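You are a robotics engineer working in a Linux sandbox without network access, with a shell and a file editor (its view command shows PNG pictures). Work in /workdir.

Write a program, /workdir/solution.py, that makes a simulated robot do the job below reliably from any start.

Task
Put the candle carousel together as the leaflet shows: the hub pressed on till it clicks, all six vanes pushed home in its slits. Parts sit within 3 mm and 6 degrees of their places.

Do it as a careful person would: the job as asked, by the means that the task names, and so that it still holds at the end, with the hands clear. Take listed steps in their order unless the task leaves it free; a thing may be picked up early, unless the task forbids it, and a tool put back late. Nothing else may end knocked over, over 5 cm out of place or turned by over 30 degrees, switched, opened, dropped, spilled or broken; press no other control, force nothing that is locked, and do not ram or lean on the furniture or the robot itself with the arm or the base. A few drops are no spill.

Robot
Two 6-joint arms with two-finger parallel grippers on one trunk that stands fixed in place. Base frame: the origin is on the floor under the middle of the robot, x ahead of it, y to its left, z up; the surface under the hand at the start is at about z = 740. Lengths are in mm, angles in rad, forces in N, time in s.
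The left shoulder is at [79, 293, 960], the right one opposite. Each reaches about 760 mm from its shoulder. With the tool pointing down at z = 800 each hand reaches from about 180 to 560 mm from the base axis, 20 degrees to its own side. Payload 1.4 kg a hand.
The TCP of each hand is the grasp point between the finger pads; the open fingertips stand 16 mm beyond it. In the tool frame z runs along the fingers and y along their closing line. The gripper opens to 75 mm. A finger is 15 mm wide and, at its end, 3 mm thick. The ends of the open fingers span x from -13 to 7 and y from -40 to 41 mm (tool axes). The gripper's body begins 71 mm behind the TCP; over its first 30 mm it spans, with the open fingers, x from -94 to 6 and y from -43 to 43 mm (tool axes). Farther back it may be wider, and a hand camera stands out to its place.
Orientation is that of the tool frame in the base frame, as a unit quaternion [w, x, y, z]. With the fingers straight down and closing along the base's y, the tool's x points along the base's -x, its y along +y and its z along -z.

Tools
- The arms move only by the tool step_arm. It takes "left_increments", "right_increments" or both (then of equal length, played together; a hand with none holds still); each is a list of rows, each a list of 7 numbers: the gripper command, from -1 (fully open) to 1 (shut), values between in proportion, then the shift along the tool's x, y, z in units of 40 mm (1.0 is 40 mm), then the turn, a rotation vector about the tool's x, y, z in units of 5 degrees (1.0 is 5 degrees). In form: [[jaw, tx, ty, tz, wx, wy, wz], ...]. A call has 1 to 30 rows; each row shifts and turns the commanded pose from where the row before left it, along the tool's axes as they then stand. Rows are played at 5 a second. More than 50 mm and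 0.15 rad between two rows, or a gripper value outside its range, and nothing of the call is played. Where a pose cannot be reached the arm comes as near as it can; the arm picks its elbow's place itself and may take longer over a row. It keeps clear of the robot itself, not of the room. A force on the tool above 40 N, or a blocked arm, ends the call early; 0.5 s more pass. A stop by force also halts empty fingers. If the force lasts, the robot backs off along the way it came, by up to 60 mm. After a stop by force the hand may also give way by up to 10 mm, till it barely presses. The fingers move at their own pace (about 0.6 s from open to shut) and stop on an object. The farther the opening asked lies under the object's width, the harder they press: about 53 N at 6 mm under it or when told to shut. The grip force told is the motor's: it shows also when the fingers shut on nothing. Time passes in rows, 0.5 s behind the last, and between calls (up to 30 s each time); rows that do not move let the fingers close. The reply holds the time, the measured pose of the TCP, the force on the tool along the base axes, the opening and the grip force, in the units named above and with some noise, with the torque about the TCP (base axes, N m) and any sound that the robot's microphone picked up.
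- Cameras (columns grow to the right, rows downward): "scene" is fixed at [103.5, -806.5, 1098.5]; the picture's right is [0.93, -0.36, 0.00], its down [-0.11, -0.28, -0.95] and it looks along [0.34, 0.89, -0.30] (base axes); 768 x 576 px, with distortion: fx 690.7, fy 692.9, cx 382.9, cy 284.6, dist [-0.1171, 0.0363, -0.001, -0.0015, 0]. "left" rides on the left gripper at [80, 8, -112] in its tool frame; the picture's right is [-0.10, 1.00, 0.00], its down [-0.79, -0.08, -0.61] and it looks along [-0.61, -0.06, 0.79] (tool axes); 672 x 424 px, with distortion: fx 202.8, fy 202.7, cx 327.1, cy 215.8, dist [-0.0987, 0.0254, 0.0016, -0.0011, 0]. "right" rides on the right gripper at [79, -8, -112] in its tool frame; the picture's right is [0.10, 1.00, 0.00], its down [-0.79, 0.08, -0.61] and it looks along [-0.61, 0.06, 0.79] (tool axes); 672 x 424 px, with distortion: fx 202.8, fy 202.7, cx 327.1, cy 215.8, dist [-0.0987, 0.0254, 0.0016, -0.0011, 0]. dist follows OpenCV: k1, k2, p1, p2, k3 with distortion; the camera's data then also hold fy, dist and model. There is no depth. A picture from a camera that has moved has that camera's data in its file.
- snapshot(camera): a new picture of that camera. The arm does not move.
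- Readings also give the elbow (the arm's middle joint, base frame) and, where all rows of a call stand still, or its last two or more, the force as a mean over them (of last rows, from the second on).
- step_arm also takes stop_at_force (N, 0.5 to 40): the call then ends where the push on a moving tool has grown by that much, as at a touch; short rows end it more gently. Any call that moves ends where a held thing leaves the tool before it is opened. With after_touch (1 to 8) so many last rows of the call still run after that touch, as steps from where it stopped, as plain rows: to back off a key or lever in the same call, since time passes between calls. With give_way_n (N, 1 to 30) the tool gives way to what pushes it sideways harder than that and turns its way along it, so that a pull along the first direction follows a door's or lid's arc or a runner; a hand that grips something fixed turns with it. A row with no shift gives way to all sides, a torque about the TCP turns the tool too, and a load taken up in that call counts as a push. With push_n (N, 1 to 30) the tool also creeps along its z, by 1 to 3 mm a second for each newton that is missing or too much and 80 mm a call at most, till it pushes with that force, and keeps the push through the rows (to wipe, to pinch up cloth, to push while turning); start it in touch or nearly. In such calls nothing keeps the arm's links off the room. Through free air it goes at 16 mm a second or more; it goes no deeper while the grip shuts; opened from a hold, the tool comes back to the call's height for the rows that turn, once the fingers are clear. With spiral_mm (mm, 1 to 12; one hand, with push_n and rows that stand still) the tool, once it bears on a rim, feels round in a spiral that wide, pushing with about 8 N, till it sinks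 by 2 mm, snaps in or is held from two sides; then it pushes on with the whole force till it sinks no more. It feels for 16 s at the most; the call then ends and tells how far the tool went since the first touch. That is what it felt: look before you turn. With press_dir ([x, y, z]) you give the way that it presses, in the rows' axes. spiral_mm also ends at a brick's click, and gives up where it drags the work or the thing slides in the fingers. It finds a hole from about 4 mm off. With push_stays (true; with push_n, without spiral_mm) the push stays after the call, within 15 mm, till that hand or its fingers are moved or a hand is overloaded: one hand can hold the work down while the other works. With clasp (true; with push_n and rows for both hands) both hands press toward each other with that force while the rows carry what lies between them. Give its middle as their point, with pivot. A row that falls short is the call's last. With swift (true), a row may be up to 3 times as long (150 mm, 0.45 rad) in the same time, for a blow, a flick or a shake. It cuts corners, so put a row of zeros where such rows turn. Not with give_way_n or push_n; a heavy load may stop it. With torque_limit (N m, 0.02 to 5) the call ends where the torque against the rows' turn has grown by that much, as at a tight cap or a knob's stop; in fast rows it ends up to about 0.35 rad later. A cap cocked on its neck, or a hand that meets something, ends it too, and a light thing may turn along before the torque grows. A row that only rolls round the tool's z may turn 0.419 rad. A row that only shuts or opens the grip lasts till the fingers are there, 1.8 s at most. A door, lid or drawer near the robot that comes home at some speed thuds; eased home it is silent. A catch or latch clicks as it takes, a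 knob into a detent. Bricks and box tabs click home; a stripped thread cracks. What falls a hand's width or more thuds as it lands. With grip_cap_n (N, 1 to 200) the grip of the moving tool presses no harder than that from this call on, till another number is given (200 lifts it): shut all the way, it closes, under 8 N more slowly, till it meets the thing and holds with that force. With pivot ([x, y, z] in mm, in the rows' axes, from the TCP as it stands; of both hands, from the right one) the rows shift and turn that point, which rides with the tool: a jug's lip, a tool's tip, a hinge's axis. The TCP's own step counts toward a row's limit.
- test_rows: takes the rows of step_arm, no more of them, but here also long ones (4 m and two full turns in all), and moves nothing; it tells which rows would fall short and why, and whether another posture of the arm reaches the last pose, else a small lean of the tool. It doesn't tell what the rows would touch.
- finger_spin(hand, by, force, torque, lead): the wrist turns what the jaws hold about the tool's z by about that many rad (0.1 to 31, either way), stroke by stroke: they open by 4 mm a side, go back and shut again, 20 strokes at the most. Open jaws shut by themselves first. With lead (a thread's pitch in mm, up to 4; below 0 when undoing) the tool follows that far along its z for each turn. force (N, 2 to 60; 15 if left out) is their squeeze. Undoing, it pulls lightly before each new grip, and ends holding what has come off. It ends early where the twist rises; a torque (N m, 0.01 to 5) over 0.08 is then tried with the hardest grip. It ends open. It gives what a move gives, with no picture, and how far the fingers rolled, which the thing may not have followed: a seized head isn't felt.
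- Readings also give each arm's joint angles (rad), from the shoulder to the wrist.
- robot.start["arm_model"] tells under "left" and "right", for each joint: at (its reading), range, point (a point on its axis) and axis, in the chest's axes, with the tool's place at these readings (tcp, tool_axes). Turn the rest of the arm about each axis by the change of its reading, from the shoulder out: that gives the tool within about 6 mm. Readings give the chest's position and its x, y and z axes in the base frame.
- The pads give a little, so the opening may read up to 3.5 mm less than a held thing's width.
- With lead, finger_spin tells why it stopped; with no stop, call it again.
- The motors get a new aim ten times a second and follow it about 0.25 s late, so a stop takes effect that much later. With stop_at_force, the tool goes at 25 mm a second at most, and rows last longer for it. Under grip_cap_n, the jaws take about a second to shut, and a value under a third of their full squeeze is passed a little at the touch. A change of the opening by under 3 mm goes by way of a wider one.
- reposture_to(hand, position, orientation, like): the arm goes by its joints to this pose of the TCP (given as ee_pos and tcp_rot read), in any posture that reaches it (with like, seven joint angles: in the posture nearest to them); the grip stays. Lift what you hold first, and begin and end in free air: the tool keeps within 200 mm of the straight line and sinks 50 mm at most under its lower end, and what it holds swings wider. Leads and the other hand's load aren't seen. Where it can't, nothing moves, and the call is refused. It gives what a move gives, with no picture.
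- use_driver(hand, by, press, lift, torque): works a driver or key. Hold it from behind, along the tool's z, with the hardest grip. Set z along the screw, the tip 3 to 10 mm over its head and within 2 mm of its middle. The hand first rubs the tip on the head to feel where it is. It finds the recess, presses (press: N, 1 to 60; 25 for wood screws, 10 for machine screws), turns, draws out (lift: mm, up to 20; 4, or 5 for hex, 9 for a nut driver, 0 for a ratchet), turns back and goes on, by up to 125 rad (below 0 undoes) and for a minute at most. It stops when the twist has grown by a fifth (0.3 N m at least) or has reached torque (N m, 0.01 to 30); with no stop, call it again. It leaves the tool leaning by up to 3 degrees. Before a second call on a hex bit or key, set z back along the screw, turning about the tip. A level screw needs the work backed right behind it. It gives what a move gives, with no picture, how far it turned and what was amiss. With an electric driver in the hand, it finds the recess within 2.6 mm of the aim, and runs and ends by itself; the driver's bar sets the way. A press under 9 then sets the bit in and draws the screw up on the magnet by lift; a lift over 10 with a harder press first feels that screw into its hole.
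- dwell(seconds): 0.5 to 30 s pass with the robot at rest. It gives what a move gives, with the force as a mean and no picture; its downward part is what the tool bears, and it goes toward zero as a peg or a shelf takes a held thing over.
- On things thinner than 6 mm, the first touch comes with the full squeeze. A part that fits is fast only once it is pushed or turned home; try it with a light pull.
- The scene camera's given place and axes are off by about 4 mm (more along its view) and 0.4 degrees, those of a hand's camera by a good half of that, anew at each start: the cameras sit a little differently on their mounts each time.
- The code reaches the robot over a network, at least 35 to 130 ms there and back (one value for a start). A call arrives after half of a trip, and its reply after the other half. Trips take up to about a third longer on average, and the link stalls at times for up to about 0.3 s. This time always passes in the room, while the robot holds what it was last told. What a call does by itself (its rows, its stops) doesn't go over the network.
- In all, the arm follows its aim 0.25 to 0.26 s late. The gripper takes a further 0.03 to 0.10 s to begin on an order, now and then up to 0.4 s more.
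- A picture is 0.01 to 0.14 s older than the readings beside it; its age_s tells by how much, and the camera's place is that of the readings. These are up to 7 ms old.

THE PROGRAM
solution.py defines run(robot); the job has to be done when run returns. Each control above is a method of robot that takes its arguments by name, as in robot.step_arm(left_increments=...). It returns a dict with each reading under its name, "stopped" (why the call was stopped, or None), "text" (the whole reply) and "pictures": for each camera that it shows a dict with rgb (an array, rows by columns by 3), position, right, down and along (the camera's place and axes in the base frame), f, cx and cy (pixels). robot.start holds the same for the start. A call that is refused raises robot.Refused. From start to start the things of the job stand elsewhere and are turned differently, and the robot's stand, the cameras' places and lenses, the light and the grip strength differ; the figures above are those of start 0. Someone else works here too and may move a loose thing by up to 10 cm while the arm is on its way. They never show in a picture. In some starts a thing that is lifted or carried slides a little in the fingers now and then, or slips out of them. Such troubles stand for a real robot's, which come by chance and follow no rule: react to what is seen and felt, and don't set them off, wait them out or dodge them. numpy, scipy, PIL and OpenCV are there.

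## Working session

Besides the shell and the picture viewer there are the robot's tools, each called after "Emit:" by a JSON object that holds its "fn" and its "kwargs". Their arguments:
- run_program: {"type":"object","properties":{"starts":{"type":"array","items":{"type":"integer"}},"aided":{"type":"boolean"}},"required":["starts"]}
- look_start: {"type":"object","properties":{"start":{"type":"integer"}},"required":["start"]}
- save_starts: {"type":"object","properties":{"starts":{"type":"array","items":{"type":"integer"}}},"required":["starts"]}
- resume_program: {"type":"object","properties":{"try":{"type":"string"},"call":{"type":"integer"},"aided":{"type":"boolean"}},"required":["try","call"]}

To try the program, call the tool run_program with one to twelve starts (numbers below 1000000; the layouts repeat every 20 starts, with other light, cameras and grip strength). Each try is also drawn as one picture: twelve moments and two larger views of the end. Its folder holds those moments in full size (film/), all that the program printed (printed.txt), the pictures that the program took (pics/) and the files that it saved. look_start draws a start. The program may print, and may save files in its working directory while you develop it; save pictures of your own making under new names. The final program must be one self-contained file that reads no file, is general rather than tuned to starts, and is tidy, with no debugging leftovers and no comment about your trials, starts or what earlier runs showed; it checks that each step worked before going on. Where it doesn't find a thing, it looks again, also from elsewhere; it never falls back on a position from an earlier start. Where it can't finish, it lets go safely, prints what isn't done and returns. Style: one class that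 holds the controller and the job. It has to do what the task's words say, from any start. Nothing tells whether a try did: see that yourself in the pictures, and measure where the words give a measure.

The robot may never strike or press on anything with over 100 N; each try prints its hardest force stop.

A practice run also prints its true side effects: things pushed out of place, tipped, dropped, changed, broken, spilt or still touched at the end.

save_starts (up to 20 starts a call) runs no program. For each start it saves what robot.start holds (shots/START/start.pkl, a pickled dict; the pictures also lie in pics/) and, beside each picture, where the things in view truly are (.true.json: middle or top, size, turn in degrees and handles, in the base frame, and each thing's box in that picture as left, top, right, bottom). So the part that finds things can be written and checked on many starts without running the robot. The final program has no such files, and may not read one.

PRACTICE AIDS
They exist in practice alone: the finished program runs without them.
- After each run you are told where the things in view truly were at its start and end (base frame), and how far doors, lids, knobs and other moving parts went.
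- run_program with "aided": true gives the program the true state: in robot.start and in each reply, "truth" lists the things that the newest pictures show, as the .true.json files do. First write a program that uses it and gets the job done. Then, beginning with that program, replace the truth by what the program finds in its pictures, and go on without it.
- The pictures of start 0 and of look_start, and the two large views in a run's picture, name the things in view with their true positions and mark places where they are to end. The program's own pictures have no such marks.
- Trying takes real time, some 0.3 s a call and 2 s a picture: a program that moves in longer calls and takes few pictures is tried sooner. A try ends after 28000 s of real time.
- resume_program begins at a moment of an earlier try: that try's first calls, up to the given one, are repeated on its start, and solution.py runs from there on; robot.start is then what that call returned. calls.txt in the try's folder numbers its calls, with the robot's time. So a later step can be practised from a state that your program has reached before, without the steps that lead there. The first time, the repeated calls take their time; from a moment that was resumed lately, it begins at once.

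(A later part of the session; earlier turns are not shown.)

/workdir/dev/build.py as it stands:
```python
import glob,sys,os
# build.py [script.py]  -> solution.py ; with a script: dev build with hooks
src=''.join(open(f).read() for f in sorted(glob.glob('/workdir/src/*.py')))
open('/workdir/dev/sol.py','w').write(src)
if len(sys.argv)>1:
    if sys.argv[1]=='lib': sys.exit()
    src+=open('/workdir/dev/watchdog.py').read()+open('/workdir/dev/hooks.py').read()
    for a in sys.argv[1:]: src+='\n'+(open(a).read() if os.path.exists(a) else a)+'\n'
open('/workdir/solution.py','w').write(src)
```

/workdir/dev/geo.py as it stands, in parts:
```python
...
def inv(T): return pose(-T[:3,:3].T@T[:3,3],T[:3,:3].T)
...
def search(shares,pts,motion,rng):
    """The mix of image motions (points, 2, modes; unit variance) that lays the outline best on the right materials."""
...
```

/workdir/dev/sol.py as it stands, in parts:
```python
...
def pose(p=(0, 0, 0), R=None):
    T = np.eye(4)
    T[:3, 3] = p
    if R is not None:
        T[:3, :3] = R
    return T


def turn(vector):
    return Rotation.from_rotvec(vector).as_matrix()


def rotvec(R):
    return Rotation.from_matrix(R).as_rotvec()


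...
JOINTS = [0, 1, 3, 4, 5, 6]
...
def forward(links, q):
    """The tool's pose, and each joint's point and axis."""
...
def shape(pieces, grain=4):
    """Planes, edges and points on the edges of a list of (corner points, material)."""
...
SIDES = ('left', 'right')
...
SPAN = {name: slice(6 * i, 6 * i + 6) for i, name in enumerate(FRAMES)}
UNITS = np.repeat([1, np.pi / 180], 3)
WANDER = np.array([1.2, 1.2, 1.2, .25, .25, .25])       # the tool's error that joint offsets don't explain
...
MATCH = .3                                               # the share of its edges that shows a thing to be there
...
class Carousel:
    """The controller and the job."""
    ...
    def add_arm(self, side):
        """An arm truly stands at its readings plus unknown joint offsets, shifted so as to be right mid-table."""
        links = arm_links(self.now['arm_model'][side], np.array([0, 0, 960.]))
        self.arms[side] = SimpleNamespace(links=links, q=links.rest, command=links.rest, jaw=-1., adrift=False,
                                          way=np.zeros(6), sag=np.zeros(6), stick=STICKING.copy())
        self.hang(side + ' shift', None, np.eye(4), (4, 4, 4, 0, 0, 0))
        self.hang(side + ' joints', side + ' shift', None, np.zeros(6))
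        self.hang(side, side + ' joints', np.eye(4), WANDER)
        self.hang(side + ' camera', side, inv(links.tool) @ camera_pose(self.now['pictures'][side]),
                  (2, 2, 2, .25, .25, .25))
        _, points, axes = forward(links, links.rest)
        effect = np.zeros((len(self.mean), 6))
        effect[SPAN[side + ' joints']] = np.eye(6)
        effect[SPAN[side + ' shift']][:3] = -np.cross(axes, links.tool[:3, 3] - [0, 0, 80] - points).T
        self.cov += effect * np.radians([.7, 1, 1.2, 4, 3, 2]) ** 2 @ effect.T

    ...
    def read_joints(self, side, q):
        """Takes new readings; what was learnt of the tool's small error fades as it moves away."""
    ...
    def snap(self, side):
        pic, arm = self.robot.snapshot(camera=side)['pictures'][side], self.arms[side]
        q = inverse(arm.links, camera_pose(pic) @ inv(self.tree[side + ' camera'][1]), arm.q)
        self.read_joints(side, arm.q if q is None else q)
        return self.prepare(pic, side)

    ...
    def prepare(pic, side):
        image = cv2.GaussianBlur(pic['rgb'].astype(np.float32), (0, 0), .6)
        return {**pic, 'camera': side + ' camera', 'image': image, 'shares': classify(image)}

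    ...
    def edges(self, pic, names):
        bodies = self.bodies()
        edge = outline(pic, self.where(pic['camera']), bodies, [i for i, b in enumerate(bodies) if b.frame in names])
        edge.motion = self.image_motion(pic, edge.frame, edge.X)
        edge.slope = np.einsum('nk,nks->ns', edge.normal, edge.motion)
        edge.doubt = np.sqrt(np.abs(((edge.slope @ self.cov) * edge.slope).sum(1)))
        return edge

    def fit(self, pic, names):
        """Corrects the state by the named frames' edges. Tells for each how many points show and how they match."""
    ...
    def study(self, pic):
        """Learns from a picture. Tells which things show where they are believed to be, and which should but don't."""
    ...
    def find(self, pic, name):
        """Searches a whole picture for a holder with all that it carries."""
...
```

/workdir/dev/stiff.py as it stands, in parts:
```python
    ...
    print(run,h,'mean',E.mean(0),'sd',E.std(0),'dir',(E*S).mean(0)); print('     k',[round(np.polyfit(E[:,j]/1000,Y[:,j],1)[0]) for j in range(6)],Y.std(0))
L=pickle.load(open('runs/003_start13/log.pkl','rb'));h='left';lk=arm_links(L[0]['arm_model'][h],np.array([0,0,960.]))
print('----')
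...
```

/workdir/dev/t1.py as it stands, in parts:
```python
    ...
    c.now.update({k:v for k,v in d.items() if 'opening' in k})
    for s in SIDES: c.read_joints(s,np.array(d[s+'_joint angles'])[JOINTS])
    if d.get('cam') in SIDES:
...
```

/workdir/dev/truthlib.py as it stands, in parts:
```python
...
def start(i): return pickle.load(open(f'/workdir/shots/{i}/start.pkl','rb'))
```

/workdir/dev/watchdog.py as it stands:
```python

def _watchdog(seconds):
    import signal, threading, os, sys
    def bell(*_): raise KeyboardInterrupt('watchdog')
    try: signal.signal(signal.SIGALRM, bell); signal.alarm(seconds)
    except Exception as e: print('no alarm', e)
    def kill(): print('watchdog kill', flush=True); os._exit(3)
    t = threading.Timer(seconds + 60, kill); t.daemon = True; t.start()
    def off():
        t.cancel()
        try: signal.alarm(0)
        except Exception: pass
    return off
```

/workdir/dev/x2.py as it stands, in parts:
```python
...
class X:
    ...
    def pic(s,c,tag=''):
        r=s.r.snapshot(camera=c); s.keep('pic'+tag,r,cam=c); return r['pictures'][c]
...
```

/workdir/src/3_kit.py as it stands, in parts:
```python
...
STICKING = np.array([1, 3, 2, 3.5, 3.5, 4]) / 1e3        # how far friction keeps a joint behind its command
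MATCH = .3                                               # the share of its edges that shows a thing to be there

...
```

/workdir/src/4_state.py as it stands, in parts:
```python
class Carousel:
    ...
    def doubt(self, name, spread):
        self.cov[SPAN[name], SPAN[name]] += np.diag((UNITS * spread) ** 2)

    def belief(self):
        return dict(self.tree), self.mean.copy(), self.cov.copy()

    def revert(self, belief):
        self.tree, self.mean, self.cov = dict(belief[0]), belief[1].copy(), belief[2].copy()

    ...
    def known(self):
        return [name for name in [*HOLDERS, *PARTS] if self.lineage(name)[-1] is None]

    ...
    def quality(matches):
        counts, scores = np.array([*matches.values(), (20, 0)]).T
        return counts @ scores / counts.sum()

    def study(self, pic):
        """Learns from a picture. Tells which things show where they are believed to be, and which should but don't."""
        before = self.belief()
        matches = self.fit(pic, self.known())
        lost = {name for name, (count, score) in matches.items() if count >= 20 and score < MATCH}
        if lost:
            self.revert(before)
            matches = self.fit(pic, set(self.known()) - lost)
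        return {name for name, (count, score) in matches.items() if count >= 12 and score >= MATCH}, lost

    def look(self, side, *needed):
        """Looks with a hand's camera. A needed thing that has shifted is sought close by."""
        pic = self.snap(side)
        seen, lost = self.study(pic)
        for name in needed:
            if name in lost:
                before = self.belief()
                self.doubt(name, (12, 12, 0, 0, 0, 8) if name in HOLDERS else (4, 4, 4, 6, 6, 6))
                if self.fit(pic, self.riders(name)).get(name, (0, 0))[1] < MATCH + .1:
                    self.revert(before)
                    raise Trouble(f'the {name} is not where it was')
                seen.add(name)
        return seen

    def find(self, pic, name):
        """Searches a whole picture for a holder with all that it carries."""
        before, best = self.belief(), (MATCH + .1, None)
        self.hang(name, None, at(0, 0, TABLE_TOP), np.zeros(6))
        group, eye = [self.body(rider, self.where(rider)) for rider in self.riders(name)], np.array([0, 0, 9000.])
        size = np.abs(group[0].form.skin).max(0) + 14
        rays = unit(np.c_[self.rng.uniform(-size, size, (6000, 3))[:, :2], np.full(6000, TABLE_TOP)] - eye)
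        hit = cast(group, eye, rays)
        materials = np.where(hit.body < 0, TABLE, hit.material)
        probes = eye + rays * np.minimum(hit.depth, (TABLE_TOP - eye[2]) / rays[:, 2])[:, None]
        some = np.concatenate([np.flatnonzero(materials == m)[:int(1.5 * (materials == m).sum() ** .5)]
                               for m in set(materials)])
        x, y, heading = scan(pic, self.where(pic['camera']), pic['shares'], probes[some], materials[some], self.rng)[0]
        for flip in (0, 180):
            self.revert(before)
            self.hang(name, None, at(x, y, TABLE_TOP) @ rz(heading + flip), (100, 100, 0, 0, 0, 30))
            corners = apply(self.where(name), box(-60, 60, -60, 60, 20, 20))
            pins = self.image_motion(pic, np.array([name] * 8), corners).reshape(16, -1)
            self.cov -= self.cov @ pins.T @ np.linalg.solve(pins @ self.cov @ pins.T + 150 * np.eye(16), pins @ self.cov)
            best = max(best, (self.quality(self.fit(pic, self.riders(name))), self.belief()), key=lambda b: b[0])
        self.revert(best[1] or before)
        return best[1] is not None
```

```bash
cd /workdir; cat > dev/sub.py <<'E'
import glob
def sub(old,new,count=1):
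    hits=[f for f in sorted(glob.glob('/workdir/src/*.py'))+['/workdir/dev/hooks.py'] if __import__('os').path.exists(f) and old in open(f).read()]
    assert len(hits)==1,(hits,old[:80])
    s=open(hits[0]).read(); assert count==0 or s.count(old)==count,(s.count(old),old[:80])
    open(hits[0],'w').write(s.replace(old,new))
def method(name,text):
    """replace a whole method (or top-level def) by new text"""
    import re
    for f in sorted(glob.glob('/workdir/src/*.py')):
        s=open(f).read(); m=re.search(r'^( *)def '+name+r'\(',s,re.M)
        if m:
            ind=len(m.group(1)); e=re.compile(r'^ {0,%d}[^ \n)]'%ind,re.M).search(s,s.index('\n',m.start()))
            end=e.start() if e else len(s)
            open(f,'w').write(s[:m.start()]+(text.strip('\n')+('\n\n' if ind else '\n\n\n') if text.strip() else '')+s[end:]); return
    raise KeyError(name)
E
python3 - <<'E'
import sys; sys.path.insert(0,'dev')
from sub import *
sub("MATCH = .3  ","MATCH = .55 ")
sub("for flip in (0, 180):","for flip in (0, 90, 180, 270):")
sub("before, best = self.belief(), (MATCH + .1, None)","before, best = self.belief(), (MATCH, None)")
sub("[1] < MATCH + .1:","[1] < MATCH:")
sub('''        matches = self.fit(pic, self.known())
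        lost =''','''        matches = self.fit(pic, self.known())
        if self.quality(matches) < MATCH:
            self.revert(before)
            self.doubt(pic['camera'].split()[0], 6 * WANDER)
            wider, again = self.belief(), self.fit(pic, self.known())
            before, matches = (wider, again) if self.quality(again) > MATCH else (before, None)
        if matches is None:
            self.revert(before)
            matches = self.fit(pic, self.known())
        lost =''')
E
python3 dev/build.py lib; for r in 13 0; do timeout 500 python3 dev/t1.py runs/003_start$r 2>&1 | cut -c1-200 | awk 'NR<=12||NR%8==0||/^base/||/\[.[a-z]/' > /tmp/o$r & done; wait; cat /tmp/o13 /tmp/o0
```

```text
init 0.3844175338745117
{np.str_('left'): (np.int64(195), np.float64(0.6719917203029532))} [ 1.1 -0.4 -0.9  0.1  0.1  0.1]
{np.str_('right'): (np.int64(198), np.float64(0.699333254519479))} [ 2.3 -2.3  0.5  0.   0.2  0.1]
left block True 9.6 block [  0.5 -16.4   1.3]
left base True 4.2 base [   5.7  -18.  -179. ] block [  0.7 -16.3   1.3]
right rest False 7.3 base [   5.7  -18.  -179. ] block [  0.7 -16.3   1.3]
find rest False
l 1.1 ar:105/91 ba:302/92 bl:92/90 hu:93/85 sp:45/89 
find rest False
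l 4.6 ar:173/24 ba:81/5 bl:125/40 hu:86/11 sp:244/13 
find rest False
l 2.7 ar:79/91 ba:269/88 bl:65/93 hu:40/89 
l 0.4 ar:157/88 ba:39/87 bl:115/93 ca1:13/91 hu:70/68 sp:184/88 
l 2.7 ar:155/23 ba:219/17 bl:66/40 hu:38/11 re:200/72 va1:25/90 va2:25/90 va3:23/91 va4:18/90 va5:15/90 va6:20/90 ['vane 1', 'vane 2', 'rest']
l 5.9 ar:154/26 ba:223/25 bl:64/3 hu:36/27 re:206/24 va1:26/24 va2:22/32 va3:25/3 va4:17/21 va5:15/23 va6:15/2 ['vane 1', 'vane 3', 'vane 2', 'rest']
l 0.7 ba:284/84 re:160/52 va1:17/44 va2:17/79 va3:19/77 va6:15/78 ['rest']
l 1.2 ar:150/86 ba:224/89 bl:120/94 fi:13/92 hu:71/84 re:116/49 sp:174/89 va1:16/23 va2:15/20 va3:17/9 ['rest']
l 0.9 ba:285/85 re:170/50 va1:23/38 va2:20/39 va3:14/68 va5:13/56 va6:14/74 ['vane 1', 'vane 2', 'rest']
l 0.7 ar:173/88 bl:125/93 ca1:17/88 ca2:12/91 hu:71/85 sp:188/89 
l 2.1 ba:354/89 bl:48/90 re:54/23 va1:17/24 ['rest']
l 1.5 ba:349/88 bl:33/87 re:41/22 ['rest']
l 1.9 ar:63/90 ba:289/89 bl:81/89 hu:48/81 re:139/48 va1:21/22 va2:22/19 va3:21/8 ['vane 1', 'vane 3', 'vane 2', 'rest']
l 2.2 ar:152/90 ba:263/87 bl:144/92 ca1:16/71 ca2:24/91 fi:23/89 hu:95/88 re:127/54 sp:257/87 va1:18/40 va2:18/61 va3:19/63 va6:15/74 ['rest']
l 1.6 ar:151/80 ba:260/89 bl:81/86 hu:79/82 re:131/46 sp:32/90 va1:14/23 va2:17/64 va3:21/85 va4:17/58 ['rest']
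l 2.1 ar:92/73 ba:245/86 bl:70/92 hu:46/86 re:157/52 va1:23/40 va2:23/82 va3:21/92 va4:18/81 va5:13/71 ['vane 1', 'rest']
l 2.7 ar:83/66 ba:255/88 bl:58/92 hu:33/80 re:164/56 va1:26/41 va2:24/80 va3:21/92 va4:16/71 ['vane 1']
l 1.9 ar:161/87 ba:263/87 bl:64/92 hu:75/85 re:194/64 sp:80/78 va1:30/27 va2:27/84 va3:25/90 va4:26/58 va5:21/68 va6:21/82 ['vane 1']
l 0.8 ba:345/85 re:156/53 va1:18/37 va4:13/68 va5:12/79 ['rest']
l 1.4 ar:20/86 ba:263/88 bl:78/90 fi:15/91 hu:50/79 re:70/32 va4:16/56 ['rest']
l 0.3 ar:16/78 ba:268/88 bl:76/90 fi:14/91 hu:44/84 re:72/40 va4:18/75 ['rest']
r 1.4 ar:63/74 ba:289/87 bl:101/88 ca1:15/85 ca2:16/71 fi:17/92 hu:63/81 re:100/55 sp:104/77 va1:28/11 va2:31/18 va3:25/8 ['vane 1', 'vane 3', 'vane 2', 'rest']
r 1.1 ar:108/84 ba:170/60 bl:34/77 hu:38/71 re:369/55 va1:40/22 va2:35/69 va3:30/71 va4:72/62 va5:55/74 va6:44/85 ['vane 1', 'rest']
r 1.0 ba:92/41 bl:16/82 re:501/61 va1:57/12 va2:44/62 va3:37/83 va4:25/17 va5:86/44 va6:76/87 ['vane 1', 'base']
r 0.5 ar:151/81 ba:263/89 bl:127/89 ca1:20/79 ca2:22/66 fi:18/91 hu:74/83 re:97/13 sp:40/77 va2:16/10 ['rest']
r 0.4 ar:29/80 ba:326/92 bl:121/89 ca1:18/84 ca2:24/70 fi:17/92 hu:77/85 re:146/63 sp:142/84 va1:42/16 va2:33/7 va3:29/9 ['vane 1', 'vane 3', 'vane 2']
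r 1.5 ba:192/88 bl:26/89 re:369/53 va1:53/17 va2:47/11 va3:39/19 va4:23/14 va5:16/12 ['base']
r 0.4 ba:180/28 bl:30/63 re:430/87 va1:66/89 va2:45/89 va3:40/86 va4:21/88 va5:16/88 va6:12/82 ['base']
r 0.2 ba:160/67 bl:27/86 hu:30/76 re:456/82 sp:65/78 va1:22/56 va2:24/85 va4:46/88 va5:54/88 va6:43/89 
r 0.4 ar:128/83 ba:282/82 bl:112/89 ca1:18/77 ca2:19/66 fi:15/92 hu:73/86 re:280/74 sp:137/87 va1:38/55 va2:34/85 va3:29/87 va4:30/82 va5:25/87 va6:26/84 ['vane 1']
r 0.3 ba:241/82 bl:49/83 fi:13/90 hu:43/74 re:184/56 sp:40/79 va1:45/9 va2:22/13 ['vane 1', 'vane 2']
r 0.4 ar:41/85 ba:381/82 bl:137/84 ca1:28/76 ca2:32/61 fi:28/89 hu:97/82 re:87/53 sp:166/82 va1:28/47 va2:25/86 va3:30/86 ['vane 1', 'rest']
r 0.7 ar:25/23 ba:90/22 re:376/83 va1:55/78 va2:44/84 va3:38/70 va4:70/82 va5:60/88 va6:50/84 ['base', 'arch']
r 0.4 ba:66/67 bl:20/87 hu:22/51 re:434/86 va1:37/88 va2:46/91 va3:43/91 va4:46/91 va5:48/91 va6:64/92 ['hub']
base [  3.9  -7.9 178.5] block [ 7.5 -8.7 -1. ] rest [  3.8 -13.8  -0.6] [ 1.2  0.9 -1.6  8.5  2.  -1.5] [-0.2  0.9  0.1 -0.9  0.9 -0.3] [ 0.8 -0.4 -1.4  0.1  0.3  0.1] [ 2.6 -2.7  0.3 -0.2  0.1  0. ]
init 0.2876431941986084
{np.str_('left'): (np.int64(197), np.float64(0.7828182483301632))} [-1.3 -1.4  0.3 -0.2 -0.2  0. ]
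{np.str_('right'): (np.int64(200), np.float64(0.7231129093278167))} [-0.6  2.2  4.6 -0.   0.   0.1]
left block True 10.5 block [ 2.9  1.7 -2.2]
left base True 4.8 base [-5.4 -0.5 -2.5] block [ 2.9  1.6 -2.2]
right rest True 8.4 base [-5.4 -0.5 -2.5] block [ 2.9  1.6 -2.2] rest [0.1 1.8 1.9]
l 2.6 ba:299/80 re:243/73 
l 1.7 ar:155/87 ba:178/88 bl:104/93 hu:69/76 re:75/79 sp:179/89 va3:17/69 
l 0.4 ba:275/89 re:282/74 va1:25/91 va2:20/91 va3:19/91 va4:16/91 va5:16/91 va6:13/90 
l 0.6 ar:137/83 ba:145/87 bl:165/86 ca1:26/75 ca2:25/92 fi:21/92 hu:78/81 re:84/81 sp:120/83 
l 0.2 ar:219/89 bl:85/93 sp:201/89 
l 0.4 ba:269/91 bl:14/85 re:302/75 va1:24/91 va2:21/91 va3:17/91 va4:15/92 va5:14/91 va6:12/92 
l 1.4 ba:257/91 re:256/72 va1:17/92 va2:16/91 va3:14/90 va5:12/91 
l 0.4 ar:152/82 ba:144/86 bl:154/90 ca1:12/85 ca2:13/93 fi:14/94 hu:60/63 re:144/76 sp:151/89 
l 0.3 ar:169/88 bl:150/94 ca1:16/88 ca2:14/93 fi:13/93 hu:56/86 sp:166/90 
r 0.5 ar:35/82 ba:175/73 bl:18/83 hu:35/80 re:365/88 sp:32/84 va1:60/89 va2:42/77 va3:38/83 va4:13/80 
r 1.4 ba:249/92 bl:67/91 ca1:20/82 ca2:21/84 fi:17/93 hu:17/86 re:135/86 sp:25/90 va3:22/85 
r 1.1 ar:86/20 ba:213/67 bl:41/67 hu:15/37 re:346/80 va1:58/91 va2:50/90 va3:42/85 va4:26/89 va5:40/88 va6:40/88 ['arch']
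r 2.1 re:263/90 va2:15/92 va3:38/91 va4:22/91 va5:50/92 va6:46/91 
base [-2.8  1.5 -1.1] block [-0.4  3.2 -0.7] rest [-6.5  0.2 -0.7] [-0.2  0.4  0.2 -1.2 -1.9  1. ] [-0.3  0.5  0.1 -1.5  2.7  1.9] [-1.8 -1.1 -0.  -0.  -0.   0. ] [-0.6  2.1  4.1 -0.1  0.1  0.3]
```

```bash
cd /workdir; cat > dev/show.py <<'E'
import cv2,numpy as np
def overlay(c,pic,names=None,sc=2,crop=None):
    e=c.edges(pic,names or c.known()); im=pic['rgb'][...,::-1]; crop=crop or [0,0,im.shape[1],im.shape[0]]
    im=cv2.resize(np.ascontiguousarray(im[crop[1]:crop[3],crop[0]:crop[2]]),None,fx=sc,fy=sc,interpolation=cv2.INTER_CUBIC)
    for p in (e.uv-crop[:2]+.5)*sc-.5: cv2.circle(im,(int(p[0]*16),int(p[1]*16)),14,(0,255,0),-1,cv2.LINE_AA,4)
    return im
E
cat > /tmp/t2.py <<'E'
import sys,pickle,time; sys.path.insert(0,'/workdir/dev')
from sol import *; from show import *
np.set_printoptions(precision=1,suppress=True,linewidth=190)
L=pickle.load(open('runs/003_start13/log.pkl','rb'))
class R: start=L[0]
c=Carousel(R)
def J(): s=SPAN['left joints']; print(np.degrees(c.mean[s]),np.degrees(np.sqrt(np.diag(c.cov)[s])),c.mean[SPAN['left shift']][:3],c.mean[SPAN['left']]/UNITS)
for s in SIDES: c.fit(c.prepare(L[0]['pictures'][s],s),[s])
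pic=c.prepare(L[0]['pictures']['left'],'left'); c.find(pic,'block'); J(); c.find(pic,'base'); J()
k=0;ims=[]
for d in L[1:]:
    c.now.update({k:v for k,v in d.items() if 'opening' in k})
    for s in SIDES: c.read_joints(s,np.array(d[s+'_joint angles'])[JOINTS])
    if d.get('cam')=='left':
        R.snapshot=lambda camera:d; pic=c.snap('left'); e=c.edges(pic,c.known()); print('doubt',np.percentile(e.doubt,[50,85,100]),c.arms['left'].q,d['left_joint angles']); a=overlay(c,pic,sc=1)
        print(c.study(pic)); J(); ims.append(np.hstack([a,overlay(c,pic,sc=1)])); k+=1
        if k==2: break
cv2.imwrite('v/m.png',np.vstack(ims))
E
python3 /tmp/t2.py | sed 's/np.str_//g'
```

```text
[-0.   0.4  0.6  6.5  1.9 -0.1] [0.7 1.  1.2 1.5 0.6 2. ] [ 31.1 -25.7   2.5] [-0. -0.  0. -0.  0.  0.]
[-0.   0.4  0.6  6.5  1.9 -0.1] [0.7 1.  1.2 1.5 0.5 2. ] [ 30.9 -25.8   2.5] [-0. -0.  0. -0.  0.  0.]
doubt [ 4.7  6.4 13.3] [ 0.7  0.6  1.4  0.9  1.6 -0. ] [0.688, 0.559, 0.0, 1.408, 0.871, 1.571, -0.042]
({('hub'), ('base'), ('spindle'), ('arch'), ('block')}, set())
[-0.   1.4  0.9  5.3  2.1 -1.8] [0.7 0.6 0.9 0.9 0.3 0.6] [ 26.1 -25.6   8.1] [ 0.4  0.   0.3 -0.   0.1  0. ]
doubt [3.1 4.1 7.6] [0.2 1.  0.6 1.2 1.6 0.6] [0.209, 1.014, 0.0, 0.632, 1.223, 1.58, 0.576]
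(set(), {('hub'), ('base'), ('spindle'), ('arch'), ('block')})
[-0.   1.4  0.9  5.3  2.1 -1.8] [0.7 0.6 0.9 0.9 0.3 0.6] [ 26.1 -25.6   8.1] [ 0.1  0.   0.1 -0.   0.   0. ]
```

View /workdir/v/m.png

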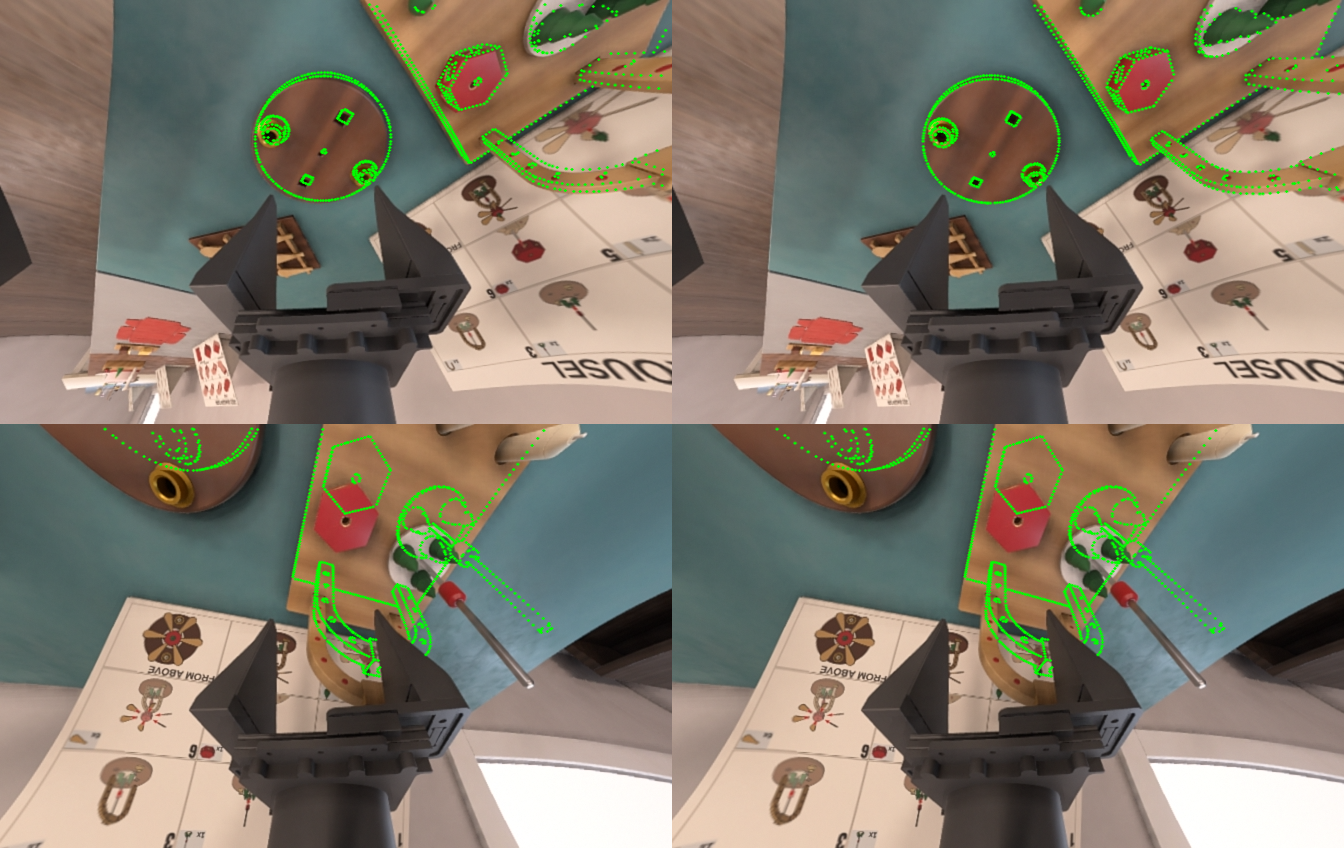

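```bash
cd /workdir; cat > /tmp/t3.py <<'E'
import sys; sys.path.insert(0,'/workdir/dev')
from calib import *
import pickle
from scipy.optimize import least_squares
np.set_printoptions(precision=2,suppress=True,linewidth=190)
F=pickle.load(open('dev/fits.pkl','rb'))
G=[f for f in F if f['run']=='runs/003_start13' and f['h']=='left'];L=G[0]['links']
print(G[0].keys())
def res(x,full=False):
    out=[]
    for f in G:
        T=pose(x[12:15])@forward(L,f['q']+x[:6])[0]@pose(x[6:9],turn(x[9:12]));U=f['C']@inv(f['M'])
        out.append(np.r_[U[:3,3]-T[:3,3],57.3*rotvec(U[:3,:3]@T[:3,:3].T)])
    return np.array(out) if full else np.r_[np.ravel(np.array(out)*[1,1,1,3.5,3.5,3.5]),x[6:9]/4,x[9:12]*100]
x=least_squares(res,np.zeros(15),loss='soft_l1',x_scale='jac').x;r=res(x,True)
print(np.degrees(x[:6]),x[12:])
for f,e in list(zip(G,r))[:14]: print(f['q'],round(f['W'],2),e)
Lg=pickle.load(open('runs/003_start13/log.pkl','rb'))
for d in Lg[1:9]:
    print(d['tag'],d['time_s'],d['left_ee_pos'],d['cmd']['left'][:3,3],d['left_contact_force'],[l for l in d['text'].split('\n') if l.split(':')[0] not in d][:2], d['pictures']['left']['position'] if 'left' in d['pictures'] else '')
E
python3 /tmp/t3.py | cut -c1-260
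```

```text
dict_keys(['run', 'j', 'h', 'pic', 'C', 'M', 'T', 'q', 'qt', 'op', 'names', 'poses', 'W', 'links', 'cmd', 'i', 'poses0', 'dm'])
[ 0.42  0.98 -2.12  8.96  2.14 -1.25] [ 26.82  -6.23 -12.82]
[ 0.69  0.56  1.41  0.87  1.57 -0.04] 0.6 [1.38 2.41 0.35 0.1  0.02 0.18]
[0.56 0.85 0.62 1.26 1.58 0.08] 0.61 [ -6.26   4.78 -13.66   0.99   1.52   0.05]
[0.56 0.87 0.58 1.25 1.59 0.07] 0.6 [-3.94  3.15 -3.9  -0.18 -0.7  -0.01]
[ 0.54  0.31  1.8   0.36  1.24 -0.65] 0.61 [-2.06 -0.38  0.94  0.3  -0.09 -0.16]
[0.28 0.6  1.09 1.14 1.71 0.12] 0.63 [ 0.62 -0.99  1.74 -0.2  -0.14 -0.16]
[ 0.66  0.52  1.38  0.71  1.42 -0.78] 0.6 [ 0.22  1.2  -0.28  0.34  0.02  0.2 ]
[ 0.24  0.42  1.66  1.03  1.57 -0.62] 0.7 [-0.03 -1.38  0.19 -0.36 -0.65  0.28]
[ 0.74  0.82  1.1   1.1   1.5  -0.7 ] 0.63 [-0.3   1.56 -0.21  0.26 -0.39  0.24]
[ 0.74  0.83  1.09  1.11  1.49 -0.72] 0.62 [-1.67  0.45 -1.15  0.15 -0.18  0.04]
[ 0.66  0.71  1.06  1.11  1.59 -0.5 ] 0.59 [-0.37 -0.42 -0.9   0.09  0.1   0.02]
[0.36 0.37 1.79 0.53 1.63 0.06] 0.59 [-1.23  0.46  1.43 -0.09 -0.16 -0.18]
[ 0.69  0.34  1.59  0.75  1.58 -0.03] 0.6 [ 0.79  0.76 -0.44  0.18  0.1  -0.07]
[0.13 0.13 1.89 0.77 1.7  0.94] 0.66 [-1.48 -0.12  1.55 -0.1  -0.46 -0.12]
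[0.07 0.45 1.34 0.86 1.84 0.56] 0.66 [ 0.36 -1.14  3.87 -0.26 -0.44 -0.26]
move 2.6 [312.3, 143.2, 1023.7] [ 312.1  143.3 1023.7] [0.7, 0.0, -0.4] [] 
move 5.3 [400.6, 22.9, 902.1] [401.41  23.23 902.26] [-3.3, 3.8, -1.1] [] 
pic 5.3 [400.6, 22.9, 902.1] [401.41  23.23 902.26] [-3.3, 3.8, -1.1] [] [323.7 101.7 984.7]
move 8.9 [566.2, 169.3, 899.4] [514.57 181.78 899.94] [-15.6, 3.2, -8.3] [] 
pic 8.9 [566.2, 169.3, 899.4] [514.57 181.78 899.94] [-15.6, 3.2, -8.3] [] [462.3 154.1 987.4]
move 13.3 [432.3, 41.4, 937.8] [433.11  40.03 939.63] [4.6, -2.5, 1.2] [] 
pic 13.3 [432.3, 41.4, 937.8] [433.11  40.03 939.63] [4.6, -2.5, 1.2] [] [ 383.8  146.5 1012.9]
move 16.5 [418.5, 243.9, 909.2] [419.16 243.58 911.64] [4.6, 0.1, 0.3] [] 
```

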